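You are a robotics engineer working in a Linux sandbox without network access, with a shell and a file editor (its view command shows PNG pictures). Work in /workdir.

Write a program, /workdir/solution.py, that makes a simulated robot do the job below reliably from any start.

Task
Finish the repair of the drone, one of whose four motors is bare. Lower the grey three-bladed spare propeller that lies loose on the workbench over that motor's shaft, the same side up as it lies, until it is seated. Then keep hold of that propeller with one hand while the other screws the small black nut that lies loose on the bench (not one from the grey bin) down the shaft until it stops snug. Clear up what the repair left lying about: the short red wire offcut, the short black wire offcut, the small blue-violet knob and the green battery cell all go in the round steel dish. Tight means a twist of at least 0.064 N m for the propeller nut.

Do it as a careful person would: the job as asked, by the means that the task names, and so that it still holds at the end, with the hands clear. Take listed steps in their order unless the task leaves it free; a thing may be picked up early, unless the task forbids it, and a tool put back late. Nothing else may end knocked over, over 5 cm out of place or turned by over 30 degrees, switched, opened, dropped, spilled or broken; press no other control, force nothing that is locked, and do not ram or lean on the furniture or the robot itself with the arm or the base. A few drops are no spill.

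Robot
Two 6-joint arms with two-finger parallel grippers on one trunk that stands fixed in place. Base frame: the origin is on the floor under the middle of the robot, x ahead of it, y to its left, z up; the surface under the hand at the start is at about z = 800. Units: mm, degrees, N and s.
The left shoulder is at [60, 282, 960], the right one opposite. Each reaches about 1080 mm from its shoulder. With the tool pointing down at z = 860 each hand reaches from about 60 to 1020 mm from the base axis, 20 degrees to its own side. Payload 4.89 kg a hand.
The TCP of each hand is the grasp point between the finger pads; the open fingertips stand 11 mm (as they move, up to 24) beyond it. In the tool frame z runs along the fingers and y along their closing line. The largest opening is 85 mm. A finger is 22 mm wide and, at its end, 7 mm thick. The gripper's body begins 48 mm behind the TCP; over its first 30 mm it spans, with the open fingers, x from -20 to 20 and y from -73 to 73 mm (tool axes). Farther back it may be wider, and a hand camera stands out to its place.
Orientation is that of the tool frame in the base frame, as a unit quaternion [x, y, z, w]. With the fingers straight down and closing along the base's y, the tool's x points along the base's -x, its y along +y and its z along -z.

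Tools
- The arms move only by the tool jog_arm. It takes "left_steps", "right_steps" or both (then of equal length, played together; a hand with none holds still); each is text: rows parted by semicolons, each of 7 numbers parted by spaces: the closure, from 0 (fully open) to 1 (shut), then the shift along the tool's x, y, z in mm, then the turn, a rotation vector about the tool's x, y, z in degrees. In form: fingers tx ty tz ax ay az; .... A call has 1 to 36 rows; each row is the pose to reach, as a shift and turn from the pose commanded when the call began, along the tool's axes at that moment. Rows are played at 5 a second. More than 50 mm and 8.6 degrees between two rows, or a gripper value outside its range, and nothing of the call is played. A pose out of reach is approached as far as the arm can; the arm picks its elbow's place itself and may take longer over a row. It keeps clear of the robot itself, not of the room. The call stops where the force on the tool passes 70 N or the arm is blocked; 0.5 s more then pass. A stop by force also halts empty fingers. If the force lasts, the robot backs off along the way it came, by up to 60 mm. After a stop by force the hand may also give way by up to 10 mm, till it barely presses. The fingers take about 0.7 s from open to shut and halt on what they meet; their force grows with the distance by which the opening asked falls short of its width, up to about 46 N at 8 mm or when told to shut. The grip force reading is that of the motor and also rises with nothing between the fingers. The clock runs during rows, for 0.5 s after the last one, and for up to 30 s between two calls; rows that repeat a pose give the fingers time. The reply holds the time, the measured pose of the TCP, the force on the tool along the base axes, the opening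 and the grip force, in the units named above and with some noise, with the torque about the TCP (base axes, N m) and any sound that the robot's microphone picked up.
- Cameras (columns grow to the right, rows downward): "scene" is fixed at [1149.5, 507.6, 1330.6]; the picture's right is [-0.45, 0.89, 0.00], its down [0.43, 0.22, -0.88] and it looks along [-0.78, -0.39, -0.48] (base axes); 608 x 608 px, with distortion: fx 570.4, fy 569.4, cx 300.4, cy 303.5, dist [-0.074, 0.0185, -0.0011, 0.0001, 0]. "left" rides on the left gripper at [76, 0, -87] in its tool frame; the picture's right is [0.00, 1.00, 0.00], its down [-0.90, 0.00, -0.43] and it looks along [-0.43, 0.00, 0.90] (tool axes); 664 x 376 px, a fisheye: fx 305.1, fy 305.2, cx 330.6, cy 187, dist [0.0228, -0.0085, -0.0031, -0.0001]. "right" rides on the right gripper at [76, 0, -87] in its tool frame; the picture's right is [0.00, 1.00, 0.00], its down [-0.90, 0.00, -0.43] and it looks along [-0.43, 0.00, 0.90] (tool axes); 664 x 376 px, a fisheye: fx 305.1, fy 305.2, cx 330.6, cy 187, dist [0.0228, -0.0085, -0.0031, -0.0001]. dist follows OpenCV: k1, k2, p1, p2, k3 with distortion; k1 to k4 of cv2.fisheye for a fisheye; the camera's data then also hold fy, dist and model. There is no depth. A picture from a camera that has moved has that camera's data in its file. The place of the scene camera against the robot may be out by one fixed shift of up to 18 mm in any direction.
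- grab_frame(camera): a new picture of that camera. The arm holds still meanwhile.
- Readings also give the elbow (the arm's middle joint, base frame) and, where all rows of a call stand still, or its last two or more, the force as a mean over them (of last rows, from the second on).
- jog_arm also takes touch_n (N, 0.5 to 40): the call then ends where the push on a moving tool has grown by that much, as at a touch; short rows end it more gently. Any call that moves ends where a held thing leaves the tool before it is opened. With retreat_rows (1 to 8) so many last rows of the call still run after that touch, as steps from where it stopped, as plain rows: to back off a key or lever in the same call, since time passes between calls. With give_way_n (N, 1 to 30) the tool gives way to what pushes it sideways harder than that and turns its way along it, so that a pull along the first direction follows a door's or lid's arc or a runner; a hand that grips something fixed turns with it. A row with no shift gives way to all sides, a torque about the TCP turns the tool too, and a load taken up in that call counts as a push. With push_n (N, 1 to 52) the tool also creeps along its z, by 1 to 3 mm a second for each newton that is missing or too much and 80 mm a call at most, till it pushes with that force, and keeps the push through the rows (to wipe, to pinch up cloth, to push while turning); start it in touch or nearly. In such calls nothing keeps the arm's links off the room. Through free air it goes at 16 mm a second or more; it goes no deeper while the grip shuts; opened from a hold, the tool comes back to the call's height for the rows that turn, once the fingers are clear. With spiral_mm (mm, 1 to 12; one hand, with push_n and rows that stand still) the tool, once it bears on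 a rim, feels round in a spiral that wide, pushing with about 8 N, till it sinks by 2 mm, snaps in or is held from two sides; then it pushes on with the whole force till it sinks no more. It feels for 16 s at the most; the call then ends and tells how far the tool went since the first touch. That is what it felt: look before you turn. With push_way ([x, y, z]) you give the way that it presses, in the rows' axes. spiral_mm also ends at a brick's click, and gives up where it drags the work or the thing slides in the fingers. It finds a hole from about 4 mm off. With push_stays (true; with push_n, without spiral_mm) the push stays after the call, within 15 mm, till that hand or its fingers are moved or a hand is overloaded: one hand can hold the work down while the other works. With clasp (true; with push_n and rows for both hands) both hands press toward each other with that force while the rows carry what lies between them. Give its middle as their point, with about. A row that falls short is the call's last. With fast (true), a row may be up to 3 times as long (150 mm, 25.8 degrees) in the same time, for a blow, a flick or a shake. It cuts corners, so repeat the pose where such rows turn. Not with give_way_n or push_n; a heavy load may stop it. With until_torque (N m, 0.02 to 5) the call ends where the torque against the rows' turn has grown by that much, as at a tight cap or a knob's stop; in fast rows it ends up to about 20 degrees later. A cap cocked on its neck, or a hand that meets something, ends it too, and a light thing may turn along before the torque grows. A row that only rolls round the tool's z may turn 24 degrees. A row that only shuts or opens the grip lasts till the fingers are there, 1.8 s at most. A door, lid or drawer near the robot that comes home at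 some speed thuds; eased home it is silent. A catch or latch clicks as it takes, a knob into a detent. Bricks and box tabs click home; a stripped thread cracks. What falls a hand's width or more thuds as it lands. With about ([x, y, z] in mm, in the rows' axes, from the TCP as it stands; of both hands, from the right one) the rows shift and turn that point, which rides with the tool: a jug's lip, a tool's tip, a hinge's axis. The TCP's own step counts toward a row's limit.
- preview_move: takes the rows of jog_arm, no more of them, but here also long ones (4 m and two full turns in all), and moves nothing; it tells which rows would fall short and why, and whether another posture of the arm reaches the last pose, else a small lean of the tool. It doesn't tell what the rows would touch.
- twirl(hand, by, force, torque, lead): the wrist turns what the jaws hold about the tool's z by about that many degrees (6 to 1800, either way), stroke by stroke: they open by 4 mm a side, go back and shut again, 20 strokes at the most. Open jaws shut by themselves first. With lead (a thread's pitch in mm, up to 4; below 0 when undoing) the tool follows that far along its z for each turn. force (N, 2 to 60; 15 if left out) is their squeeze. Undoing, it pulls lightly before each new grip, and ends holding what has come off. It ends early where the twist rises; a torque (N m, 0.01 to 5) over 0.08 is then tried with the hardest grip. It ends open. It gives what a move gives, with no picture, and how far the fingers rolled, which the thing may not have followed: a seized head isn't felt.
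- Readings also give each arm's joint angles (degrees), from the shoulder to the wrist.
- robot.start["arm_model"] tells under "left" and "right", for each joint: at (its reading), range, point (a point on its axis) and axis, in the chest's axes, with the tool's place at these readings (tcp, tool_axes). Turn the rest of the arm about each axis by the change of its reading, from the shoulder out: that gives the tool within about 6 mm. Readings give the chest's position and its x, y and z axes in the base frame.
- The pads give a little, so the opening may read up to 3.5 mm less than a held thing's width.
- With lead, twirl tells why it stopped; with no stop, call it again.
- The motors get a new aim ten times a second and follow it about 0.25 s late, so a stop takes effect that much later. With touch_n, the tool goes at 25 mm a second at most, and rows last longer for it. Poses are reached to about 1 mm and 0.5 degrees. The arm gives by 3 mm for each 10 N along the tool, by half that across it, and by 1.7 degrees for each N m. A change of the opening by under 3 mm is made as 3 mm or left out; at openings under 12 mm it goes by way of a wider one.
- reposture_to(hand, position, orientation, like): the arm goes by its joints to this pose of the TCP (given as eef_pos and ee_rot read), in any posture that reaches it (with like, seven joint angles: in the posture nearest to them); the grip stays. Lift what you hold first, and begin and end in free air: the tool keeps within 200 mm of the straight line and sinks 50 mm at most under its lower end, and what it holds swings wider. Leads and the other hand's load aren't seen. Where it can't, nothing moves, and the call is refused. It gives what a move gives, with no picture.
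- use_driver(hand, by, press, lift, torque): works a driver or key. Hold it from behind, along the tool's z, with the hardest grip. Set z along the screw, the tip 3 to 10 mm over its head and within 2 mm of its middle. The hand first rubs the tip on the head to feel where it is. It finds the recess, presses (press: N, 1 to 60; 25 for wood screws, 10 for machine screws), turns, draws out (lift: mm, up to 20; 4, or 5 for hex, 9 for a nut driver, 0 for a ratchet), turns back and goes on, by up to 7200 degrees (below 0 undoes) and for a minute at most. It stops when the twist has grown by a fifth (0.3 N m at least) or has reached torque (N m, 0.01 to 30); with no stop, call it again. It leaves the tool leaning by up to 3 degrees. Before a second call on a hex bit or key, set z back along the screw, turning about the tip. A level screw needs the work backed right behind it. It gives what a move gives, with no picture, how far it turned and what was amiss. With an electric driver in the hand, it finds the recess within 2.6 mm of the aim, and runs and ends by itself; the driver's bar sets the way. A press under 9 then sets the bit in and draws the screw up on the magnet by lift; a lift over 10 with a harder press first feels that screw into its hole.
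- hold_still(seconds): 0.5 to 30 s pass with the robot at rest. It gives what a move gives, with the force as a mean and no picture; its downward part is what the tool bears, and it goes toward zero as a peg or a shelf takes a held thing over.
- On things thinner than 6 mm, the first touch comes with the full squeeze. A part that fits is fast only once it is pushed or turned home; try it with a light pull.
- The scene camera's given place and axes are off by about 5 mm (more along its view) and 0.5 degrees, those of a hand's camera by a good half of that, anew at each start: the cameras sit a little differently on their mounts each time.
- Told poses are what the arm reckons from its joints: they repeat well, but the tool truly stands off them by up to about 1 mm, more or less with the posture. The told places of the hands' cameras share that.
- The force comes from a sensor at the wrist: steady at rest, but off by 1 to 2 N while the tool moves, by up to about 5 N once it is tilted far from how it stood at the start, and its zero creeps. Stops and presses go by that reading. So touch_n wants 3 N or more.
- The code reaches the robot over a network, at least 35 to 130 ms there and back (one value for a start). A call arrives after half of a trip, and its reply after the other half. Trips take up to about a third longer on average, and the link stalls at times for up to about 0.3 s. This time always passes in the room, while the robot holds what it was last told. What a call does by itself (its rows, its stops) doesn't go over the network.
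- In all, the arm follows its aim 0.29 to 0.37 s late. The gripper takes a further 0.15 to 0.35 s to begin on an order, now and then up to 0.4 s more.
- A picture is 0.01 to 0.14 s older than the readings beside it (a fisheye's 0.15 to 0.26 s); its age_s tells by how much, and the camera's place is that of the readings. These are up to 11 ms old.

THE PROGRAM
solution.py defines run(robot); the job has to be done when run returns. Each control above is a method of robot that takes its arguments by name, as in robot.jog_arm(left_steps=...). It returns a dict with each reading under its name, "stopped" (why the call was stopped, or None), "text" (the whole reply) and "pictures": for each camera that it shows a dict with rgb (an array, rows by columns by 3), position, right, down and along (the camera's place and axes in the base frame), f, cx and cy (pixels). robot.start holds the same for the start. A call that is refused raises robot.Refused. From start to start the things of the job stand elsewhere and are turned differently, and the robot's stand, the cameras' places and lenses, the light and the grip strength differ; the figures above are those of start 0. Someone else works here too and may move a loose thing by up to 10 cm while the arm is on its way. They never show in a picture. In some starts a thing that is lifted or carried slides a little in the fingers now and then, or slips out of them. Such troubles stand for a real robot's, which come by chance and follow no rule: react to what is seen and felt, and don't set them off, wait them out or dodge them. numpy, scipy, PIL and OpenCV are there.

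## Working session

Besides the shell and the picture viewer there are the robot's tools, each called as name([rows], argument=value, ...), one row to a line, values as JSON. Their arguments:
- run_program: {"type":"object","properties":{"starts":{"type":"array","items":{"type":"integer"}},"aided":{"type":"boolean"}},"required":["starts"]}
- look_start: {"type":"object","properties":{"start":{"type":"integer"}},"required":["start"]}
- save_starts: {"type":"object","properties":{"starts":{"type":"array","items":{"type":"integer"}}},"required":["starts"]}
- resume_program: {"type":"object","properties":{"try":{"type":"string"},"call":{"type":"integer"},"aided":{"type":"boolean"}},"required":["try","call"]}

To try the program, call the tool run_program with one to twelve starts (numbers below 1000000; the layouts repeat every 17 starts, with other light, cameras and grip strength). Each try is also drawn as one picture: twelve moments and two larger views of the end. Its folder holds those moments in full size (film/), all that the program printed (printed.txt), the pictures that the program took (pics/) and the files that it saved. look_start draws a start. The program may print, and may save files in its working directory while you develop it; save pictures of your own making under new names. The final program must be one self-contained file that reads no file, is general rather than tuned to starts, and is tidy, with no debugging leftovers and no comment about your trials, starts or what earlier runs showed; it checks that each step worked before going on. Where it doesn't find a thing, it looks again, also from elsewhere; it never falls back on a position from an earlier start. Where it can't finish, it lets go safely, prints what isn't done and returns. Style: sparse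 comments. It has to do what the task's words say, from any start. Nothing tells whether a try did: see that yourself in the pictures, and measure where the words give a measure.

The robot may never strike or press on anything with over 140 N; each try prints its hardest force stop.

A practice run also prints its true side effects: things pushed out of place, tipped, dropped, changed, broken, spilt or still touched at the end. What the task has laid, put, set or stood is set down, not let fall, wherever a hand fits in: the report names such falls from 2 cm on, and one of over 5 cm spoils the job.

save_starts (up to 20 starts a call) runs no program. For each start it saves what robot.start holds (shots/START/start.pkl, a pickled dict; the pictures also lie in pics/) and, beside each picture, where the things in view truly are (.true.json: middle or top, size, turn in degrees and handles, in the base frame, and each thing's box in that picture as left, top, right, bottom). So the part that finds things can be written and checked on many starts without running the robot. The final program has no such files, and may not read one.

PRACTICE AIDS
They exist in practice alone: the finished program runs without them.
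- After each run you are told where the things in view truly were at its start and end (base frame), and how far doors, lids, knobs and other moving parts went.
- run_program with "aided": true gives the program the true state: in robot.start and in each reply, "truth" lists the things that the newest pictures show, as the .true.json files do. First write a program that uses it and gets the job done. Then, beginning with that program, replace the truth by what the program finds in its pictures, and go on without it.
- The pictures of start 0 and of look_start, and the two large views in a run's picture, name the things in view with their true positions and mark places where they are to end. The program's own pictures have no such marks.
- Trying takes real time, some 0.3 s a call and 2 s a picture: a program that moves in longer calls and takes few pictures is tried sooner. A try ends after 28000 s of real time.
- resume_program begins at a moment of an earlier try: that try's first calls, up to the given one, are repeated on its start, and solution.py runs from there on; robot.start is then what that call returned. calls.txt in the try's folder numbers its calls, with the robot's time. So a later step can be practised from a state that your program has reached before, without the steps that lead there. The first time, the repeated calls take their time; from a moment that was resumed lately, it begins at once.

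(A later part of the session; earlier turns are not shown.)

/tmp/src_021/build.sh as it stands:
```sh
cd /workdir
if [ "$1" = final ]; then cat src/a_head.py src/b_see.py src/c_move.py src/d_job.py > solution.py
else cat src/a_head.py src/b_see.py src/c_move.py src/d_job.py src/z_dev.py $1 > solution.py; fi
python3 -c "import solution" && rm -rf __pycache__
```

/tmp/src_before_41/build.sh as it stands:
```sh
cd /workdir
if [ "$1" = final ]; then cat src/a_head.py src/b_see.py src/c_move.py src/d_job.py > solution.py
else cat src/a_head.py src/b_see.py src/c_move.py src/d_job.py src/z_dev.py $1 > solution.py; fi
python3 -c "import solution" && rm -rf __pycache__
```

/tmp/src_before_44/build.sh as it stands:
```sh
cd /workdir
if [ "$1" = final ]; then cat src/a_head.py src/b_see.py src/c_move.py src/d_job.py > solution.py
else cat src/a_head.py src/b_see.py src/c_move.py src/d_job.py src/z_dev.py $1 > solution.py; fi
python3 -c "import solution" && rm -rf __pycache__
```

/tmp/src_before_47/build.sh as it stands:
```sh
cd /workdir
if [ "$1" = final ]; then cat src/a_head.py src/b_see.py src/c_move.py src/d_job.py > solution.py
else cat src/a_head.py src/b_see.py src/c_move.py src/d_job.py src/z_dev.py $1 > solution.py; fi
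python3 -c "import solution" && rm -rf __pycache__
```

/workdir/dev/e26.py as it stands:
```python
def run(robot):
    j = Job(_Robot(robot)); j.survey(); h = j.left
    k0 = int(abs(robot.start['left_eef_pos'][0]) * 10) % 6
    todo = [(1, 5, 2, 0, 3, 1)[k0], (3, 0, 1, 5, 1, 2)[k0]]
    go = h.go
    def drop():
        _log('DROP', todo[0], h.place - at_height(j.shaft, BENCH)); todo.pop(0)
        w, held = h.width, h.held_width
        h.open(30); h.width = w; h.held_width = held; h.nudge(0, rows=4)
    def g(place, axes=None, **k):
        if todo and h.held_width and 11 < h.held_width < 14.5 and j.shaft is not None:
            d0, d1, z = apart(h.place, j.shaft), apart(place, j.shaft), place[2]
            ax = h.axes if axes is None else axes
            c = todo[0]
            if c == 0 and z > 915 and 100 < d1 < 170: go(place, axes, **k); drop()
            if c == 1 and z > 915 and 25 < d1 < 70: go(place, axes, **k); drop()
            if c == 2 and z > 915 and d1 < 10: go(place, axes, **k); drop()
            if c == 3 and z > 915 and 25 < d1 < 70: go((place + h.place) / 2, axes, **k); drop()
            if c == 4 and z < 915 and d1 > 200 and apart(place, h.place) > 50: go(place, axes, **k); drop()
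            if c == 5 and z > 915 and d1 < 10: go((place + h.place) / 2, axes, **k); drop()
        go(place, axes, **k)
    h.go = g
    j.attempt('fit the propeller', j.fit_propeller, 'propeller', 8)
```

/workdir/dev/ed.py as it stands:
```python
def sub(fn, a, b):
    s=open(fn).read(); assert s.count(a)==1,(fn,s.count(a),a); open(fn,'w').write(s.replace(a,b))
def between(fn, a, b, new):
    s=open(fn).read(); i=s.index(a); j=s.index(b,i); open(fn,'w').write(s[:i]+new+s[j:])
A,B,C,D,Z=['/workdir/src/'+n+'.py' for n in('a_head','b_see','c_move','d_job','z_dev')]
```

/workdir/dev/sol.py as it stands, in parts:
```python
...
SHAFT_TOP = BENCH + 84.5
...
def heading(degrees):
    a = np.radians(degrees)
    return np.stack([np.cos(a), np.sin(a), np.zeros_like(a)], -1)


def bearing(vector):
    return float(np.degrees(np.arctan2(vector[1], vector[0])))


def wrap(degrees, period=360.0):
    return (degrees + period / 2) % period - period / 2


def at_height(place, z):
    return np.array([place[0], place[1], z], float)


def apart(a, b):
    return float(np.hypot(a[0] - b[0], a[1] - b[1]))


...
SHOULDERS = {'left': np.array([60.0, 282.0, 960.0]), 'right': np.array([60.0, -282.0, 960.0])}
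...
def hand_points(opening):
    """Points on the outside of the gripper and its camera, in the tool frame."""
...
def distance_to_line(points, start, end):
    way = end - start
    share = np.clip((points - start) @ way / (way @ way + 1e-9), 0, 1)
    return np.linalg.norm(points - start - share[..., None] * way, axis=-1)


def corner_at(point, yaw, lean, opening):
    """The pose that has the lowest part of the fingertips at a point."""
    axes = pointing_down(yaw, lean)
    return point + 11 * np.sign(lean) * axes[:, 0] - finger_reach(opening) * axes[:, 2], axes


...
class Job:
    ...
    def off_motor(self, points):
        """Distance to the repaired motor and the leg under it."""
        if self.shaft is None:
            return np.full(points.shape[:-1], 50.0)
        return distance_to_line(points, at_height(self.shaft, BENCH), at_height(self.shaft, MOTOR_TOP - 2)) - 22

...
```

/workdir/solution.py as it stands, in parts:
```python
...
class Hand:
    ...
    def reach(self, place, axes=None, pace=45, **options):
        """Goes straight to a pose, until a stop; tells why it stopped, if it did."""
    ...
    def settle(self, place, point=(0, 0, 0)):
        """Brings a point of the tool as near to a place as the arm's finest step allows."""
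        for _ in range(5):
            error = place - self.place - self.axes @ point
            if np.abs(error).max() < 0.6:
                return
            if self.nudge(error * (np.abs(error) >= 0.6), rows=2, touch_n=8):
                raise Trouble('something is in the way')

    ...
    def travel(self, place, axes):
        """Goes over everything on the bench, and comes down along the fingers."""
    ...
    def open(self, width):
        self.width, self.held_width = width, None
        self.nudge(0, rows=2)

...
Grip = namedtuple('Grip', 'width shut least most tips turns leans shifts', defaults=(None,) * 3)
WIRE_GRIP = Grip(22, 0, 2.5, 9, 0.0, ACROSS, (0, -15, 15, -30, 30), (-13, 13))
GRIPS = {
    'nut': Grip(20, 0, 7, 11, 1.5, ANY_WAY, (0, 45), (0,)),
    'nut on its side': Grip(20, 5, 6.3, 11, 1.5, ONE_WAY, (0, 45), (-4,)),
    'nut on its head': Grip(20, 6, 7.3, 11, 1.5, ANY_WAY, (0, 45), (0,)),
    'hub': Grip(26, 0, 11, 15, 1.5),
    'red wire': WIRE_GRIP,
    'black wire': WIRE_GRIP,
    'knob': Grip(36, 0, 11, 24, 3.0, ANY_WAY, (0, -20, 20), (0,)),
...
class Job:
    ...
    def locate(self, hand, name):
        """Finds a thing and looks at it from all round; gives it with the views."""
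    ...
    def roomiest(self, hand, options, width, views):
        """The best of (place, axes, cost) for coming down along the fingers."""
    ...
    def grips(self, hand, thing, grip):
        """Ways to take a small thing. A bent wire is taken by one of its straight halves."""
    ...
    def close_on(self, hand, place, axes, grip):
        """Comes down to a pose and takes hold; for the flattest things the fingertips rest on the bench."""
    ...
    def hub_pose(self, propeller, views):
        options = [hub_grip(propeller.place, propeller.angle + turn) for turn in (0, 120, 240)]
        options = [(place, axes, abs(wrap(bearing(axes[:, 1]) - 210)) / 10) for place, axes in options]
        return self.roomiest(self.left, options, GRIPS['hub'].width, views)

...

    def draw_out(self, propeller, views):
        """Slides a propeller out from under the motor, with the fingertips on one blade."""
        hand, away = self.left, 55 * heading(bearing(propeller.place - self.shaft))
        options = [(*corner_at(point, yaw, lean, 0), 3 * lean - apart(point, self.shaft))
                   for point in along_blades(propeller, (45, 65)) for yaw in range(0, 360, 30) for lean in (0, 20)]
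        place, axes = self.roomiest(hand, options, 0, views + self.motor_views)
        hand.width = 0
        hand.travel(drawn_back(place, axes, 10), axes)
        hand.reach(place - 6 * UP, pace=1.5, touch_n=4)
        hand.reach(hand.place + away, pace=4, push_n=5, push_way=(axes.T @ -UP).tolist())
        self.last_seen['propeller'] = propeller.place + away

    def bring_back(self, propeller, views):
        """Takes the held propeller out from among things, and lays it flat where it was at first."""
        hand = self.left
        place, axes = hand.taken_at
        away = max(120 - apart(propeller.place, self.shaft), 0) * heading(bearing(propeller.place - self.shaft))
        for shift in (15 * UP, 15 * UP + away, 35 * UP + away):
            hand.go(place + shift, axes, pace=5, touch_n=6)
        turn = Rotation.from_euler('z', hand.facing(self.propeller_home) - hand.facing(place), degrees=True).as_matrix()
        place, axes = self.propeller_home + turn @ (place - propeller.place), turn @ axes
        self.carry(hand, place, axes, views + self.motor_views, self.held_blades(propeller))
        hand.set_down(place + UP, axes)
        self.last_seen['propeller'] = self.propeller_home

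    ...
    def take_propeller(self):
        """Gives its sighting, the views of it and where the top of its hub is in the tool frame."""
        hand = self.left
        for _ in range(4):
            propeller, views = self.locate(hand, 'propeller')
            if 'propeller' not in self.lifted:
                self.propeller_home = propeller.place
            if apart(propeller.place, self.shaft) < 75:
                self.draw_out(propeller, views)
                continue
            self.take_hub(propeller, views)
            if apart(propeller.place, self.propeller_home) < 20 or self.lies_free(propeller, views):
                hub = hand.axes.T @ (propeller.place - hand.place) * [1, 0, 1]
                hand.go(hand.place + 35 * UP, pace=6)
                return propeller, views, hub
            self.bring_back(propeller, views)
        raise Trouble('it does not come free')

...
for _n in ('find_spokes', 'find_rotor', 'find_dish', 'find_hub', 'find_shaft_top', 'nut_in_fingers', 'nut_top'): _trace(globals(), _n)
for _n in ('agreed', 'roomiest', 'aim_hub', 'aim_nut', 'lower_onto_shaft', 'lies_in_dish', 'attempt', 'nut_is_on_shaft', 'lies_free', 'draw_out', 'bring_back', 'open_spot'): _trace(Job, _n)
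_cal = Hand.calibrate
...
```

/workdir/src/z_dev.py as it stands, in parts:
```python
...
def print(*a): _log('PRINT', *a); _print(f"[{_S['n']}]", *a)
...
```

run_program(starts=[402,405,406], aided=true)

```text
start 402: the program ran to its end; ended at 272 s after 149 calls; force stops 0; side effects: none; picture: runs/048_start402/film.png
truly, at the start (base frame, mm): drone motor middle [752.0, 27.0, 859.0], turned to 0.0 degrees (shut 0.0, open 360.0); clockwise spare propeller middle [366.0, 348.0, 805.0], turned 151.0 degrees; lithium cell middle [427.0, -88.0, 809.0], turned -58.0 degrees; steel parts dish middle [498.0, -249.0, 815.0], turned -178.0 degrees; control knob middle [609.0, -26.0, 810.0], turned -72.0 degrees; wire offcut middle [570.0, 58.0, 802.0], turned -172.0 degrees; wire offcut middle [654.0, -70.0, 802.0], turned -86.0 degrees; propeller nut middle [701.0, -160.0, 879.0], turned 180.0 degrees; anticlockwise propeller middle [692.0, -147.0, 873.0], turned 180.0 degrees; pitch stick middle [688.0, 314.0, 861.0], turned to 0.0 degrees (shut -28.0, open 28.0); deep kit box catch middle [635.0, -304.0, 854.0], turned to 90.0 degrees (shut 0.0, open 90.0); drone motor middle [701.0, -160.0, 859.0], turned to -0.0 degrees (shut 0.0, open 360.0); glass fuse middle [596.0, 250.0, 802.0], turned -90.0 degrees; joystick module middle [662.0, -344.0, 851.0], turned 67.0 degrees; deep kit box catch middle [601.0, -385.0, 854.0], turned to 90.0 degrees (shut 0.0, open 90.0); radio power switch middle [684.0, 364.0, 846.0], slid to -0.0 (shut 0.0, open 8.0)
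truly, at the end (base frame, mm): drone motor middle [752.0, 27.0, 859.0], turned to 0.0 degrees (shut 0.0, open 360.0); clockwise spare propeller middle [388.0, 384.0, 805.0], turned -172.0 degrees; lithium cell middle [427.0, -88.0, 809.0], turned -58.0 degrees; steel parts dish middle [498.0, -249.0, 815.0], turned -178.0 degrees; control knob middle [609.0, -26.0, 810.0], turned -72.0 degrees; wire offcut middle [570.0, 58.0, 802.0], turned -172.0 degrees; wire offcut middle [654.0, -70.0, 802.0], turned -86.0 degrees; masking tape middle [490.0, 170.0, 812.0], turned 180.0 degrees; glass fuse middle [596.0, 250.0, 802.0], turned -90.0 degrees; deep kit box catch middle [601.0, -385.0, 854.0], turned to 90.0 degrees (shut 0.0, open 90.0); throttle stick middle [676.0, 406.0, 858.0], turned to -28.0 degrees (shut -28.0, open 28.0); servo plug middle [616.0, -388.0, 857.0], turned 167.0 degrees; radio power switch middle [684.0, 364.0, 846.0], slid to -0.0 (shut 0.0, open 8.0); pitch stick middle [688.0, 314.0, 861.0], turned to 0.0 degrees (shut -28.0, open 28.0); radio transmitter middle [690.0, 360.0, 821.0], turned -90.0 degrees; plastic cell tub middle [585.0, 575.0, 818.0], turned -176.0 degrees
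truly, parts that move: drone motor turns from 0 (shut) to 360 (open) degrees: 0 at the start, 0 to 0 on the way, 0 at the end; pitch stick turns from -28 (shut) to 28 (open) degrees: 0 at the start, 0 to 0 on the way, 0 at the end; deep kit box catch turns from 0 (shut) to 90 (open) degrees: 90 at the start, 90 to 90 on the way, 90 at the end; drone motor turns from 0 (shut) to 360 (open) degrees: -0 at the start, -0 to -0 on the way, -0 at the end; deep kit box catch turns from 0 (shut) to 90 (open) degrees: 90 at the start, 90 to 90 on the way, 90 at the end; radio power switch slides from 0 (shut) to 8 (open) mm: -0 at the start, -0 to -0 on the way, -0 at the end; drone motor turns from 0 (shut) to 360 (open) degrees: 0 at the start, 0 to 0 on the way, 0 at the end; deep kit box catch turns from 0 (shut) to 90 (open) degrees: 90 at the start, 90 to 90 on the way, 90 at the end
[64] R 45 0 13 z -0.2 op 13.7 13.7 moved 6.8 turn -4 
[76] R 60 0 12 z -0.3 op 12.3 12.3 moved 7.7 turn -5 
[89] R 60 30 11 z -0.1 op 10.9 10.9 moved 11.7 turn -6 
[101] R 72 0 9 z 0.4 op 8.1 3.6 moved 22.4 turn 11 stop
[113] R 45 45 12 z 0.2 op 12.3 12.0 moved 11.0 turn -4 
[125] R 16 45 0 z -0.3 op 8.4 0.0 moved 7.2 turn 20 
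[137] R 24 45 9 z 0.3 op 8.7 9.2 moved 14.4 turn 24 
[149] R 34 30 12 z -0.2 op 9.2 12.9 moved 5.3 turn 1 stop

start 405: the program ran to its end; ended at 280 s after 150 calls; force stops 0; side effects: none; picture: runs/048_start405/film.png
truly, at the start (base frame, mm): drone motor middle [702.0, -23.0, 859.0], turned to 0.0 degrees (shut 0.0, open 360.0); clockwise spare propeller middle [452.0, 335.0, 805.0], turned -114.0 degrees; lithium cell middle [298.0, -173.0, 809.0], turned 155.0 degrees; steel parts dish middle [403.0, -358.0, 815.0], turned 127.0 degrees; control knob middle [508.0, -137.0, 810.0], turned 173.0 degrees; wire offcut middle [484.0, -47.0, 802.0], turned 75.0 degrees; wire offcut middle [562.0, -238.0, 802.0], turned 19.0 degrees; servo horn middle [637.0, -491.0, 866.0], turned to -0.0 degrees (shut -90.0, open 90.0); servo lead middle [613.0, -486.0, 863.0]; servo middle [643.0, -489.0, 851.0], turned 173.0 degrees; harness wire middle [685.0, -540.0, 851.0]; servo plug middle [566.0, -438.0, 857.0], turned 167.0 degrees; harness wire middle [691.0, -538.0, 850.0]; harness plug middle [675.0, -509.0, 842.0], turned 147.0 degrees; harness wire middle [637.0, -473.0, 840.0]; relay middle [655.0, -428.0, 846.0], turned 170.0 degrees
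truly, at the end (base frame, mm): drone motor middle [702.0, -23.0, 859.0], turned to 0.0 degrees (shut 0.0, open 360.0); clockwise spare propeller middle [465.0, 339.0, 805.0], turned -69.0 degrees; lithium cell middle [298.0, -173.0, 809.0], turned 155.0 degrees; steel parts dish middle [403.0, -358.0, 815.0], turned 127.0 degrees; control knob middle [508.0, -137.0, 810.0], turned 173.0 degrees; wire offcut middle [484.0, -47.0, 802.0], turned 75.0 degrees; wire offcut middle [562.0, -238.0, 802.0], turned 19.0 degrees; throttle stick middle [626.0, 356.0, 858.0], turned to -28.0 degrees (shut -28.0, open 28.0); radio power switch middle [634.0, 314.0, 846.0], slid to -0.0 (shut 0.0, open 8.0); pitch stick middle [638.0, 264.0, 861.0], turned to 0.0 degrees (shut -28.0, open 28.0); radio transmitter middle [640.0, 310.0, 821.0], turned -90.0 degrees; arming switch middle [671.0, 372.0, 858.0], turned to -0.0 degrees (shut 0.0, open 40.0); glass fuse middle [546.0, 200.0, 802.0], turned -90.0 degrees; plastic cell tub middle [535.0, 525.0, 818.0], turned -176.0 degrees; lithium cell middle [635.0, 465.0, 813.0], turned -90.0 degrees; lithium cell middle [635.0, 492.0, 813.0], turned -90.0 degrees
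truly, parts that move: drone motor turns from 0 (shut) to 360 (open) degrees: 0 at the start, 0 to 0 on the way, 0 at the end; servo horn turns from -90 (shut) to 90 (open) degrees: -0 at the start, -0 to -0 on the way, -0 at the end; deep kit box catch turns from 0 (shut) to 90 (open) degrees: 90 at the start, 90 to 90 on the way, 90 at the end; pitch stick turns from -28 (shut) to 28 (open) degrees: 0 at the start, 0 to 0 on the way, 0 at the end; deep kit box catch turns from 0 (shut) to 90 (open) degrees: 90 at the start, 90 to 90 on the way, 90 at the end; thumb stick turns from -25 (shut) to 25 (open) degrees: -0 at the start, -0 to -0 on the way, -0 at the end; throttle stick turns from -28 (shut) to 28 (open) degrees: -28 at the start, -28 to -28 on the way, -28 at the end; radio power switch slides from 0 (shut) to 8 (open) mm: -0 at the start, -0 to -0 on the way, -0 at the end
[64] R 16 45 0 z -0.1 op 8.4 0.0 moved 7.8 turn 18 stop
[76] R 24 45 9 z 0.0 op 11.2 8.0 moved 23.5 turn 24 stop
[89] R 34 30 12 z 0.4 op 12.9 11.2 moved 18.0 turn 9 stop
[101] R 45 0 13 z -0.4 op 11.9 10.8 moved 9.9 turn -4 
[113] R 60 0 12 z 0.1 op 11.5 11.5 moved 11.5 turn -2 
[125] R 60 30 11 z 0.5 op 10.8 10.8 moved 8.0 turn -6 
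[138] R 72 0 9 z -0.1 op 13.3 4.5 moved 4.4 turn 11 stop
[150] R 45 45 12 z 0.2 op 12.2 11.5 moved 15.3 turn -2

start 406: the program ran to its end; ended at 272 s after 149 calls; force stops 0; side effects: none; picture: runs/048_start406/film.png
truly, at the start (base frame, mm): drone motor middle [702.0, 27.0, 859.0], turned to 0.0 degrees (shut 0.0, open 360.0); clockwise spare propeller middle [347.0, 356.0, 805.0], turned -95.0 degrees; lithium cell middle [320.0, -147.0, 809.0], turned -4.0 degrees; steel parts dish middle [447.0, -347.0, 815.0], turned -15.0 degrees; control knob middle [393.0, -155.0, 810.0], turned -54.0 degrees; wire offcut middle [500.0, -84.0, 802.0], turned 159.0 degrees; wire offcut middle [532.0, -199.0, 802.0], turned 89.0 degrees; pitch stick middle [638.0, 314.0, 861.0], turned to 0.0 degrees (shut -28.0, open 28.0); servo horn middle [637.0, -441.0, 866.0], turned to -0.0 degrees (shut -90.0, open 90.0); servo lead middle [613.0, -436.0, 863.0]; servo plug middle [566.0, -388.0, 857.0], turned 167.0 degrees; deep kit box catch middle [551.0, -384.0, 854.0], turned to 90.0 degrees (shut 0.0, open 90.0); servo middle [643.0, -439.0, 851.0], turned 173.0 degrees; thumb stick middle [625.0, -350.0, 851.0], turned to -0.0 degrees (shut -25.0, open 25.0); joystick module middle [612.0, -344.0, 851.0], turned 67.0 degrees; relay middle [655.0, -378.0, 846.0], turned 170.0 degrees
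truly, at the end (base frame, mm): drone motor middle [702.0, 27.0, 859.0], turned to 0.0 degrees (shut 0.0, open 360.0); clockwise spare propeller middle [373.0, 356.0, 805.0], turned -64.0 degrees; lithium cell middle [320.0, -147.0, 809.0], turned -4.0 degrees; steel parts dish middle [447.0, -347.0, 815.0], turned -15.0 degrees; control knob middle [393.0, -155.0, 810.0], turned -54.0 degrees; wire offcut middle [500.0, -84.0, 802.0], turned 159.0 degrees; wire offcut middle [532.0, -199.0, 802.0], turned 89.0 degrees; masking tape middle [440.0, 170.0, 812.0], turned -180.0 degrees; glass fuse middle [546.0, 250.0, 802.0], turned -90.0 degrees; deep kit box catch middle [551.0, -384.0, 854.0], turned to 90.0 degrees (shut 0.0, open 90.0); throttle stick middle [626.0, 406.0, 858.0], turned to -28.0 degrees (shut -28.0, open 28.0); servo plug middle [566.0, -388.0, 857.0], turned 167.0 degrees; radio power switch middle [634.0, 364.0, 846.0], slid to -0.0 (shut 0.0, open 8.0); pitch stick middle [638.0, 314.0, 861.0], turned to 0.0 degrees (shut -28.0, open 28.0); radio transmitter middle [640.0, 360.0, 821.0], turned -90.0 degrees; servo lead middle [613.0, -436.0, 863.0]
truly, parts that move: drone motor turns from 0 (shut) to 360 (open) degrees: 0 at the start, 0 to 0 on the way, 0 at the end; pitch stick turns from -28 (shut) to 28 (open) degrees: 0 at the start, 0 to 0 on the way, 0 at the end; servo horn turns from -90 (shut) to 90 (open) degrees: -0 at the start, -0 to -0 on the way, -0 at the end; deep kit box catch turns from 0 (shut) to 90 (open) degrees: 90 at the start, 90 to 90 on the way, 90 at the end; thumb stick turns from -25 (shut) to 25 (open) degrees: -0 at the start, -0 to -0 on the way, -0 at the end; radio power switch slides from 0 (shut)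 to 8 (open) mm: -0 at the start, -0 to -0 on the way, -0 at the end; throttle stick turns from -28 (shut) to 28 (open) degrees: -28 at the start, -28 to -28 on the way, -28 at the end; arming switch turns from 0 (shut) to 40 (open) degrees: -0 at the start, -0 to -0 on the way, -0 at the end
[64] R 16 45 0 z 0.5 op 8.0 0.0 moved 5.0 turn 16 stop
[77] R 24 45 9 z 0.0 op 10.8 10.8 moved 23.0 turn 24 stop
[89] R 34 30 12 z -0.2 op 12.5 12.5 moved 24.3 turn 1 
[101] R 45 0 13 z -0.0 op 13.2 12.5 moved 14.5 turn 1 
[113] R 60 0 12 z 0.4 op 15.3 15.3 moved 19.2 turn -2 
[125] R 60 30 11 z -0.1 op 10.8 10.8 moved 13.8 turn -5 
[137] R 72 0 9 z 0.1 op 9.2 8.4 moved 2.3 turn 0 
[149] R 45 45 12 z -0.4 op 12.7 12.5 moved 15.7 turn -4
```

```bash
cd /workdir && cat src/a_head.py src/b_see.py src/c_move.py src/d_job.py > dev/sol.py && cat > /tmp/t.py <<'EOF'
import sys; sys.path.insert(0,'/workdir/dev')
from sol import *
cases=[((752,27),(703.3,-8),-53),((802,27),(766.9,17.8),-38),((702,-23),(660.8,-32.7),-41),((752,77),(708.3,64.2),-30),((752,77),(704,36.5),-45),((752,27),(710,17.4),-34),((752,27),(699,5.6),-29),((702,27),(648,29.6),50),((752,77),(749,124),-36)]
class J(Job):
    def __init__(s): pass
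j=J()
shape=hand_points(26); shape=np.concatenate([shape, shape[shape[:,2]<-17]-[0,0,25]])
for m,h,a in cases:
    j.shaft=at_height(m,SHAFT_TOP); hub=at_height(h,808); out=[]
    for t in (0,120,240):
        for lean in (30,45):
            b=a+t
            p,ax=corner_at(at_height(hub,801.5)+heading(b-14),b+166,lean,13)
            pts=p+shape@ax.T
            arm=distance_to_line(pts,at_height(m,840),at_height(at_height(m,0)+130*heading(-52),840)).min()
            tw=wrap(b+166-bearing(p-SHOULDERS['left']))
            out.append(f"{j.off_motor(pts).min():4.0f}/{arm:3.0f}/{tw:4.0f}")
    print(round(apart(m,h)), ' | '.join(out))
EOF
python3 /tmp/t.py
```

```text
60  -13/ 14/ 137 |  -13/ 16/ 137 |   16/ 44/-103 |   19/ 45/-102 |  -19/ 12/  17 |  -19/  2/  17
36  -10/ 15/ 148 |  -10/ 20/ 148 |  -14/ 15/ -91 |  -12/ 21/ -91 |  -13/ 13/  28 |  -13/  2/  28
42   -7/ 19/ 153 |   -4/ 24/ 152 |   -8/ 20/ -87 |   -6/ 26/ -87 |  -15/ 13/  33 |  -15/  7/  32
46   -3/ 24/ 155 |   -2/ 28/ 154 |   -3/ 17/ -85 |   -2/ 25/ -85 |   -9/ 17/  34 |   -9/  4/  34
63  -10/ 17/ 142 |   -8/ 19/ 141 |   17/ 45/ -98 |   20/ 46/ -97 |  -17/ 16/  22 |  -20/  3/  22
43   -5/ 22/ 154 |   -5/ 26/ 154 |   -6/ 17/ -86 |   -5/ 25/ -85 |  -10/ 16/  34 |   -9/  3/  34
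57    2/ 26/ 160 |   10/ 38/ 160 |    7/ 28/ -79 |    9/ 37/ -79 |   -9/ 24/  40 |  -14/ 11/  40
54    4/ 35/-121 |    7/ 37/-120 |  -13/ 18/  -1 |  -18/  7/  -1 |  -11/ 15/ 119 |   -1/ 23/ 119
47   -3/ 30/ 143 |    1/ 32/ 142 |  -16/ 13/ -97 |  -16/  2/ -96 |  -18/ 12/  23 |   -5/ 18/  23
```

```bash
cd /workdir && cat > /tmp/p.py <<'EOF'
import sys; sys.path.insert(0,'/workdir/dev')
from ed import *
between(D, "    def draw_out(self", "    def bring_back(self", '''    def hub_in_reach(self, propeller, views):
        with suppress(OutOfReach):
            self.hub_pose(propeller, views)
            return apart(propeller.place, self.shaft) > 56
        return False

    def draw_out(self, propeller, views):
        """Slides a propeller some way out from under the motor, by a light pinch on one blade."""
        hand, grip = self.left, GRIPS['blade']
        away = bearing(propeller.place - self.shaft)
        blade = propeller._replace(angle=away + wrap(propeller.angle - away, 120))
        place, axes = self.roomiest(hand, self.grips(hand, blade, grip), grip.width, views + self.motor_views)
        hand.width = grip.width
        hand.travel(place - 30 * axes[:, 2], axes)
        self.close_on(hand, place, axes, grip)
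        hand.held_width = None
        hand.reach(hand.place + 35 * heading(blade.angle), pace=4, touch_n=6)
        hand.open(grip.width)

''')
sub(D, """            if apart(propeller.place, self.shaft) < 75:
                self.draw_out""", """            elif not self.hub_in_reach(propeller, views):
                self.draw_out""")
sub(D, """        for _ in range(4):
            propeller, views = self.locate(hand, 'propeller')""", """        for _ in range(5):
            propeller, views = self.locate(hand, 'propeller')""")
sub(D, "    'red wire': WIRE_GRIP,\n", "    'blade': Grip(28, 12, 4, 22, 0.7, {0: 0, 180: 0}, (0, -30, 30), (38,)),\n    'red wire': WIRE_GRIP,\n")
sub(Z, "'lies_free', ", "'lies_free', 'hub_in_reach', ")
EOF
python3 /tmp/p.py && sed -i 's/todo = \[(1, 5, 2, 0, 3, 1)\[k0\], (3, 0, 1, 5, 1, 2)\[k0\]\]/todo = [(1, 5, 2, 1, 5, 1)[k0]]/; s/, 8)$/, 3)/' dev/e26.py && tail -3 dev/e26.py && sh src/build.sh dev/e26.py && python3 -c "import ast;ast.parse(open('solution.py').read())"
```

```text
        go(place, axes, **k)
    h.go = g
    j.attempt('fit the propeller', j.fit_propeller, 'propeller', 3)
```

run_program(starts=[402,404,405,407,408], aided=true)

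```text
start 402: the program ran to its end; ended at 344 s after 197 calls; force stops 0; side effects: none; picture: runs/049_start402/film.png
truly, at the start (base frame, mm): drone motor middle [752.0, 27.0, 859.0], turned to 0.0 degrees (shut 0.0, open 360.0); clockwise spare propeller middle [366.0, 348.0, 805.0], turned 151.0 degrees; lithium cell middle [427.0, -88.0, 809.0], turned -58.0 degrees; steel parts dish middle [498.0, -249.0, 815.0], turned -178.0 degrees; control knob middle [609.0, -26.0, 810.0], turned -72.0 degrees; wire offcut middle [570.0, 58.0, 802.0], turned -172.0 degrees; wire offcut middle [654.0, -70.0, 802.0], turned -86.0 degrees; propeller nut middle [701.0, -160.0, 879.0], turned 180.0 degrees; anticlockwise propeller middle [692.0, -147.0, 873.0], turned 180.0 degrees; pitch stick middle [688.0, 314.0, 861.0], turned to 0.0 degrees (shut -28.0, open 28.0); deep kit box catch middle [635.0, -304.0, 854.0], turned to 90.0 degrees (shut 0.0, open 90.0); drone motor middle [701.0, -160.0, 859.0], turned to -0.0 degrees (shut 0.0, open 360.0); glass fuse middle [596.0, 250.0, 802.0], turned -90.0 degrees; joystick module middle [662.0, -344.0, 851.0], turned 67.0 degrees; deep kit box catch middle [601.0, -385.0, 854.0], turned to 90.0 degrees (shut 0.0, open 90.0); radio power switch middle [684.0, 364.0, 846.0], slid to -0.0 (shut 0.0, open 8.0)
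truly, at the end (base frame, mm): drone motor middle [751.0, 27.0, 859.0], turned to 266.0 degrees (shut 0.0, open 360.0); clockwise spare propeller middle [742.0, 40.0, 873.0], turned -172.0 degrees; lithium cell middle [427.0, -88.0, 809.0], turned -58.0 degrees; steel parts dish middle [498.0, -249.0, 815.0], turned -178.0 degrees; control knob middle [592.0, -29.0, 810.0], turned -72.0 degrees; wire offcut middle [570.0, 58.0, 802.0], turned -172.0 degrees; wire offcut middle [654.0, -70.0, 802.0], turned -86.0 degrees; test probe middle [706.0, 115.0, 805.0], turned 177.0 degrees; quadcopter drone middle [849.0, -98.0, 858.0], turned 166.0 degrees; propeller nut middle [700.0, -161.0, 879.0], turned -180.0 degrees; test probe middle [716.0, 171.0, 805.0], turned 174.0 degrees; drone battery plug middle [811.0, -167.0, 897.0], turned 166.0 degrees; anticlockwise propeller middle [692.0, -148.0, 873.0], turned -180.0 degrees; black battery lead middle [822.0, -168.0, 915.0]; drone motor middle [700.0, -161.0, 859.0], turned to 0.0 degrees (shut 0.0, open 360.0); red battery lead middle [825.0, -175.0, 913.0]
truly, parts that move: drone motor turns from 0 (shut) to 360 (open) degrees: 0 at the start, 0 to 4.8 on the way, 3.9 at the end; pitch stick turns from -28 (shut) to 28 (open) degrees: 0 at the start, 0 to 0 on the way, 0 at the end; deep kit box catch turns from 0 (shut) to 90 (open) degrees: 90 at the start, 90 to 90 on the way, 90 at the end; drone motor turns from 0 (shut) to 360 (open) degrees: -0 at the start, -0 to -0 on the way, 0 at the end; deep kit box catch turns from 0 (shut) to 90 (open) degrees: 90 at the start, 90 to 90 on the way, 90 at the end; radio power switch slides from 0 (shut) to 8 (open) mm: -0 at the start, -0 to -0 on the way, -0 at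 the end; drone motor turns from 0 (shut) to 360 (open) degrees: 0 at the start, 0 to 266 on the way, 266 at the end; deep kit box catch turns from 0 (shut) to 90 (open) degrees: 90 at the start, 90 to 90 on the way, 90 at the end
[70] fit the propeller: it slipped out of the fingers

start 404: the program ran to its end; ended at 468 s after 274 calls; force stops 0; side effects: none; picture: runs/049_start404/film.png
truly, at the start (base frame, mm): drone motor middle [802.0, 27.0, 859.0], turned to 0.0 degrees (shut 0.0, open 360.0); clockwise spare propeller middle [514.0, 403.0, 805.0], turned -54.0 degrees; lithium cell middle [432.0, -88.0, 809.0], turned -129.0 degrees; steel parts dish middle [471.0, -312.0, 815.0], turned 11.0 degrees; control knob middle [572.0, -90.0, 810.0], turned 21.0 degrees; wire offcut middle [451.0, 18.0, 802.0], turned -137.0 degrees; wire offcut middle [647.0, -116.0, 802.0], turned -38.0 degrees; deep kit box catch middle [685.0, -304.0, 854.0], turned to 90.0 degrees (shut 0.0, open 90.0); deep kit box catch middle [651.0, -385.0, 854.0], turned to 90.0 degrees (shut 0.0, open 90.0); servo plug middle [666.0, -388.0, 857.0], turned 167.0 degrees; pitch stick middle [738.0, 314.0, 861.0], turned to 0.0 degrees (shut -28.0, open 28.0); glass fuse middle [646.0, 250.0, 802.0], turned -90.0 degrees; masking tape middle [540.0, 170.0, 812.0], turned 180.0 degrees; joystick module middle [712.0, -344.0, 851.0], turned 67.0 degrees; radio power switch middle [734.0, 364.0, 846.0], slid to -0.0 (shut 0.0, open 8.0); throttle stick middle [726.0, 406.0, 858.0], turned to -28.0 degrees (shut -28.0, open 28.0)
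truly, at the end (base frame, mm): drone motor middle [802.0, 27.0, 859.0], turned to -19.7 degrees (shut 0.0, open 360.0); clockwise spare propeller middle [818.0, 27.0, 873.0], turned 68.0 degrees; lithium cell middle [432.0, -88.0, 809.0], turned -129.0 degrees; steel parts dish middle [471.0, -312.0, 815.0], turned 11.0 degrees; control knob middle [572.0, -90.0, 810.0], turned 21.0 degrees; wire offcut middle [451.0, 18.0, 802.0], turned -137.0 degrees; wire offcut middle [647.0, -116.0, 802.0], turned -38.0 degrees; test probe middle [756.0, 115.0, 805.0], turned 177.0 degrees; quadcopter drone middle [900.0, -98.0, 858.0], turned 166.0 degrees; propeller nut middle [751.0, -161.0, 879.0], turned -180.0 degrees; test probe middle [766.0, 171.0, 805.0], turned 174.0 degrees; black battery lead middle [873.0, -168.0, 915.0]; anticlockwise propeller middle [742.0, -148.0, 873.0], turned -180.0 degrees; black power lead middle [866.0, -150.0, 858.0]; drone power socket middle [861.0, -167.0, 885.0], turned 166.0 degrees; drone motor middle [751.0, -161.0, 859.0], turned to -0.0 degrees (shut 0.0, open 360.0)
truly, parts that move: drone motor turns from 0 (shut) to 360 (open) degrees: 0 at the start, -19.7 to 0 on the way, -19.7 at the end; deep kit box catch turns from 0 (shut) to 90 (open) degrees: 90 at the start, 90 to 90 on the way, 90 at the end; deep kit box catch turns from 0 (shut) to 90 (open) degrees: 90 at the start, 90 to 90 on the way, 90 at the end; pitch stick turns from -28 (shut) to 28 (open) degrees: 0 at the start, 0 to 0 on the way, 0 at the end; radio power switch slides from 0 (shut) to 8 (open) mm: -0 at the start, -0 to -0 on the way, -0 at the end; throttle stick turns from -28 (shut) to 28 (open) degrees: -28 at the start, -28 to -28 on the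 way, -28 at the end; arming switch turns from 0 (shut) to 40 (open) degrees: -0 at the start, -0 to -0 on the way, -0 at the end; deep kit box catch turns from 0 (shut) to 90 (open) degrees: 90 at the start, 90 to 90 on the way, 90 at the end
[67] fit the propeller: it slipped out of the fingers
[111] fit the propeller: it slipped out of the fingers

start 405: the program ran to its end; ended at 509 s after 285 calls; force stops 0; side effects: none; picture: runs/049_start405/film.png
truly, at the start (base frame, mm): drone motor middle [702.0, -23.0, 859.0], turned to 0.0 degrees (shut 0.0, open 360.0); clockwise spare propeller middle [452.0, 335.0, 805.0], turned -114.0 degrees; lithium cell middle [298.0, -173.0, 809.0], turned 155.0 degrees; steel parts dish middle [403.0, -358.0, 815.0], turned 127.0 degrees; control knob middle [508.0, -137.0, 810.0], turned 173.0 degrees; wire offcut middle [484.0, -47.0, 802.0], turned 75.0 degrees; wire offcut middle [562.0, -238.0, 802.0], turned 19.0 degrees; servo horn middle [637.0, -491.0, 866.0], turned to -0.0 degrees (shut -90.0, open 90.0); servo lead middle [613.0, -486.0, 863.0]; servo middle [643.0, -489.0, 851.0], turned 173.0 degrees; harness wire middle [685.0, -540.0, 851.0]; servo plug middle [566.0, -438.0, 857.0], turned 167.0 degrees; harness wire middle [691.0, -538.0, 850.0]; harness plug middle [675.0, -509.0, 842.0], turned 147.0 degrees; harness wire middle [637.0, -473.0, 840.0]; relay middle [655.0, -428.0, 846.0], turned 170.0 degrees
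truly, at the end (base frame, mm): drone motor middle [702.0, -23.0, 859.0], turned to -0.0 degrees (shut 0.0, open 360.0); clockwise spare propeller middle [677.0, -76.0, 805.0], turned 50.0 degrees; lithium cell middle [298.0, -173.0, 809.0], turned 155.0 degrees; steel parts dish middle [403.0, -358.0, 815.0], turned 127.0 degrees; control knob middle [508.0, -137.0, 810.0], turned 173.0 degrees; wire offcut middle [484.0, -47.0, 802.0], turned 75.0 degrees; wire offcut middle [562.0, -238.0, 802.0], turned 19.0 degrees; propeller nut middle [651.0, -210.0, 879.0], turned -180.0 degrees; anticlockwise propeller middle [642.0, -197.0, 873.0], turned -180.0 degrees; drone motor middle [651.0, -210.0, 859.0], turned to 0.2 degrees (shut 0.0, open 360.0); drone battery plug middle [761.0, -217.0, 897.0], turned 166.0 degrees; drone power socket middle [761.0, -217.0, 885.0], turned 166.0 degrees; black battery lead middle [773.0, -218.0, 915.0]; red battery lead middle [775.0, -225.0, 913.0]; black power lead middle [766.0, -200.0, 858.0]; brown power lead middle [766.0, -205.0, 855.0]
truly, parts that move: drone motor turns from 0 (shut) to 360 (open) degrees: 0 at the start, 0 to 0 on the way, 0 at the end; servo horn turns from -90 (shut) to 90 (open) degrees: -0 at the start, -0 to -0 on the way, -0 at the end; deep kit box catch turns from 0 (shut) to 90 (open) degrees: 90 at the start, 90 to 90 on the way, 90 at the end; pitch stick turns from -28 (shut) to 28 (open) degrees: 0 at the start, 0 to 0 on the way, 0 at the end; deep kit box catch turns from 0 (shut) to 90 (open) degrees: 90 at the start, 90 to 90 on the way, 90 at the end; thumb stick turns from -25 (shut) to 25 (open) degrees: -0 at the start, -0 to -0 on the way, -0 at the end; throttle stick turns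 from -28 (shut) to 28 (open) degrees: -28 at the start, -28 to -28 on the way, -28 at the end; radio power switch slides from 0 (shut) to 8 (open) mm: -0 at the start, -0 to -0 on the way, -0 at the end
[69] fit the propeller: it slipped out of the fingers
[187] fit the propeller: it does not come free
[284] fit the propeller: the left hand did not get there (stopped in row 5 (left hand): the force on the tool changed by as much as was asked; the commanded pose now lies on the row's line, as far along as the tool got)
[285] NOT DONE: fit the propeller

start 407: the program ran to its end; ended at 412 s after 233 calls; force stops 0; side effects: none; picture: runs/049_start407/film.png
truly, at the start (base frame, mm): drone motor middle [752.0, 77.0, 859.0], turned to 0.0 degrees (shut 0.0, open 360.0); clockwise spare propeller middle [467.0, 434.0, 805.0], turned -83.0 degrees; lithium cell middle [410.0, -88.0, 809.0], turned -166.0 degrees; steel parts dish middle [444.0, -211.0, 815.0], turned 95.0 degrees; control knob middle [532.0, -61.0, 810.0], turned 159.0 degrees; wire offcut middle [470.0, 26.0, 802.0], turned 161.0 degrees; wire offcut middle [580.0, 9.0, 802.0], turned 168.0 degrees; pitch stick middle [688.0, 364.0, 861.0], turned to 0.0 degrees (shut -28.0, open 28.0); throttle stick middle [676.0, 456.0, 858.0], turned to -28.0 degrees (shut -28.0, open 28.0); radio power switch middle [684.0, 414.0, 846.0], slid to -0.0 (shut 0.0, open 8.0); arming switch middle [720.0, 472.0, 858.0], turned to -0.0 degrees (shut 0.0, open 40.0); radio transmitter middle [690.0, 410.0, 821.0], turned -90.0 degrees; deep kit box catch middle [636.0, -254.0, 854.0], turned to 90.0 degrees (shut 0.0, open 90.0); propeller nut middle [701.0, -110.0, 879.0], turned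 -180.0 degrees; anticlockwise propeller middle [692.0, -97.0, 873.0], turned -180.0 degrees; deep kit box catch middle [601.0, -334.0, 854.0], turned to 90.0 degrees (shut 0.0, open 90.0)
truly, at the end (base frame, mm): drone motor middle [752.0, 77.0, 859.0], turned to -0.0 degrees (shut 0.0, open 360.0); clockwise spare propeller middle [673.0, 80.0, 808.0], turned -69.0 degrees; lithium cell middle [410.0, -88.0, 809.0], turned -166.0 degrees; steel parts dish middle [444.0, -211.0, 815.0], turned 95.0 degrees; control knob middle [532.0, -61.0, 810.0], turned 159.0 degrees; wire offcut middle [470.0, 26.0, 802.0], turned 161.0 degrees; wire offcut middle [580.0, 9.0, 802.0], turned 168.0 degrees; test probe middle [716.0, 221.0, 805.0], turned 174.0 degrees; pitch stick middle [688.0, 364.0, 861.0], turned to 0.0 degrees (shut -28.0, open 28.0); test probe middle [709.0, 179.0, 805.0], turned 168.0 degrees; red test lead middle [822.0, 327.0, 805.0]; radio power switch middle [684.0, 414.0, 846.0], slid to -0.0 (shut 0.0, open 8.0); glass fuse middle [596.0, 300.0, 802.0], turned -90.0 degrees; radio transmitter middle [690.0, 410.0, 821.0], turned -90.0 degrees; black test lead middle [913.0, 241.0, 808.0]; throttle stick middle [676.0, 456.0, 858.0], turned to -28.0 degrees (shut -28.0, open 28.0)
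truly, parts that move: drone motor turns from 0 (shut) to 360 (open) degrees: 0 at the start, 0 to 0 on the way, -0 at the end; pitch stick turns from -28 (shut) to 28 (open) degrees: 0 at the start, 0 to 0 on the way, 0 at the end; throttle stick turns from -28 (shut) to 28 (open) degrees: -28 at the start, -28 to -28 on the way, -28 at the end; radio power switch slides from 0 (shut) to 8 (open) mm: -0 at the start, -0 to -0 on the way, -0 at the end; arming switch turns from 0 (shut) to 40 (open) degrees: -0 at the start, -0 to -0 on the way, -0 at the end; deep kit box catch turns from 0 (shut) to 90 (open) degrees: 90 at the start, 90 to 90 on the way, 90 at the end; deep kit box catch turns from 0 (shut) to 90 (open) degrees: 90 at the start, 90 to 90 on the way, 90 at the end; voltage knob turns from 0 (shut) to 270 (open) degrees: 0 at the start, 0 to 0 on the way, 0 at the end
[69] fit the propeller: it slipped out of the fingers
[112] fit the propeller: the propeller is not on the motor
[232] fit the propeller: it does not come free
[233] NOT DONE: fit the propeller

start 408: the program ran to its end; ended at 482 s after 265 calls; force stops 0; side effects: none; picture: runs/049_start408/film.png
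truly, at the start (base frame, mm): drone motor middle [752.0, 77.0, 859.0], turned to 0.0 degrees (shut 0.0, open 360.0); clockwise spare propeller middle [481.0, 427.0, 805.0], turned -15.0 degrees; lithium cell middle [319.0, -85.0, 809.0], turned 17.0 degrees; steel parts dish middle [481.0, -291.0, 815.0], turned -122.0 degrees; control knob middle [386.0, -76.0, 810.0], turned -37.0 degrees; wire offcut middle [436.0, 1.0, 802.0], turned -35.0 degrees; wire offcut middle [503.0, -39.0, 802.0], turned -57.0 degrees; deep kit box catch middle [635.0, -254.0, 854.0], turned to 90.0 degrees (shut 0.0, open 90.0); joystick module middle [662.0, -294.0, 851.0], turned 67.0 degrees; thumb stick middle [675.0, -300.0, 851.0], turned to -0.0 degrees (shut -25.0, open 25.0); buzzer middle [706.0, -286.0, 846.0], turned 170.0 degrees; servo plug middle [616.0, -338.0, 857.0], turned 167.0 degrees; propeller nut middle [701.0, -110.0, 879.0], turned 180.0 degrees; sensor board middle [681.0, -239.0, 833.0], turned -113.0 degrees; relay middle [705.0, -328.0, 846.0], turned 170.0 degrees; deep kit box catch middle [601.0, -335.0, 854.0], turned to 90.0 degrees (shut 0.0, open 90.0)
truly, at the end (base frame, mm): drone motor middle [748.0, 64.0, 859.0], turned to -0.0 degrees (shut 0.0, open 360.0); clockwise spare propeller middle [629.0, -15.0, 805.0], turned -127.0 degrees; lithium cell middle [319.0, -85.0, 809.0], turned 17.0 degrees; steel parts dish middle [481.0, -291.0, 815.0], turned -122.0 degrees; control knob middle [386.0, -76.0, 810.0], turned -37.0 degrees; wire offcut middle [436.0, 1.0, 802.0], turned -35.0 degrees; wire offcut middle [503.0, -39.0, 802.0], turned -57.0 degrees; propeller nut middle [706.0, -125.0, 879.0], turned -172.0 degrees; anticlockwise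 propeller middle [696.0, -114.0, 873.0], turned -172.0 degrees; drone motor middle [706.0, -125.0, 859.0], turned to 5.6 degrees (shut 0.0, open 360.0); drone battery plug middle [816.0, -127.0, 897.0], turned 169.0 degrees; drone power socket middle [816.0, -127.0, 885.0], turned 169.0 degrees; black battery lead middle [828.0, -127.0, 915.0]; red battery lead middle [831.0, -133.0, 913.0]; black power lead middle [821.0, -109.0, 858.0]; brown power lead middle [821.0, -114.0, 855.0]
truly, parts that move: drone motor turns from 0 (shut) to 360 (open) degrees: 0 at the start, 0 to 0 on the way, 0 at the end; deep kit box catch turns from 0 (shut) to 90 (open) degrees: 90 at the start, 90 to 90 on the way, 90 at the end; thumb stick turns from -25 (shut) to 25 (open) degrees: -0 at the start, -0 to -0 on the way, -0 at the end; deep kit box catch turns from 0 (shut) to 90 (open) degrees: 90 at the start, 90 to 90 on the way, 90 at the end; pitch stick turns from -28 (shut) to 28 (open) degrees: 0 at the start, 0 to 0 on the way, 0 at the end; supply power button slides from 0 (shut) to 3 (open) mm: -0 at the start, -0 to -0 on the way, -0 at the end; deep kit box catch turns from 0 (shut) to 90 (open) degrees: 90 at the start, 90 to 90 on the way, 90 at the end; radio power switch slides from 0 (shut) to 8 (open) mm: -0 at the start, -0 to -0 on the way, -0 at the end
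[68] fit the propeller: it slipped out of the fingers
[187] fit the propeller: it does not come free
[264] fit the propeller: the left hand did not get there (stopped in row 7 (left hand): the force on the tool changed by as much as was asked; the commanded pose now lies on the row's line, as far along as the tool got)
[265] getting clear: it slipped out of the fingers
[265] NOT DONE: fit the propeller
```

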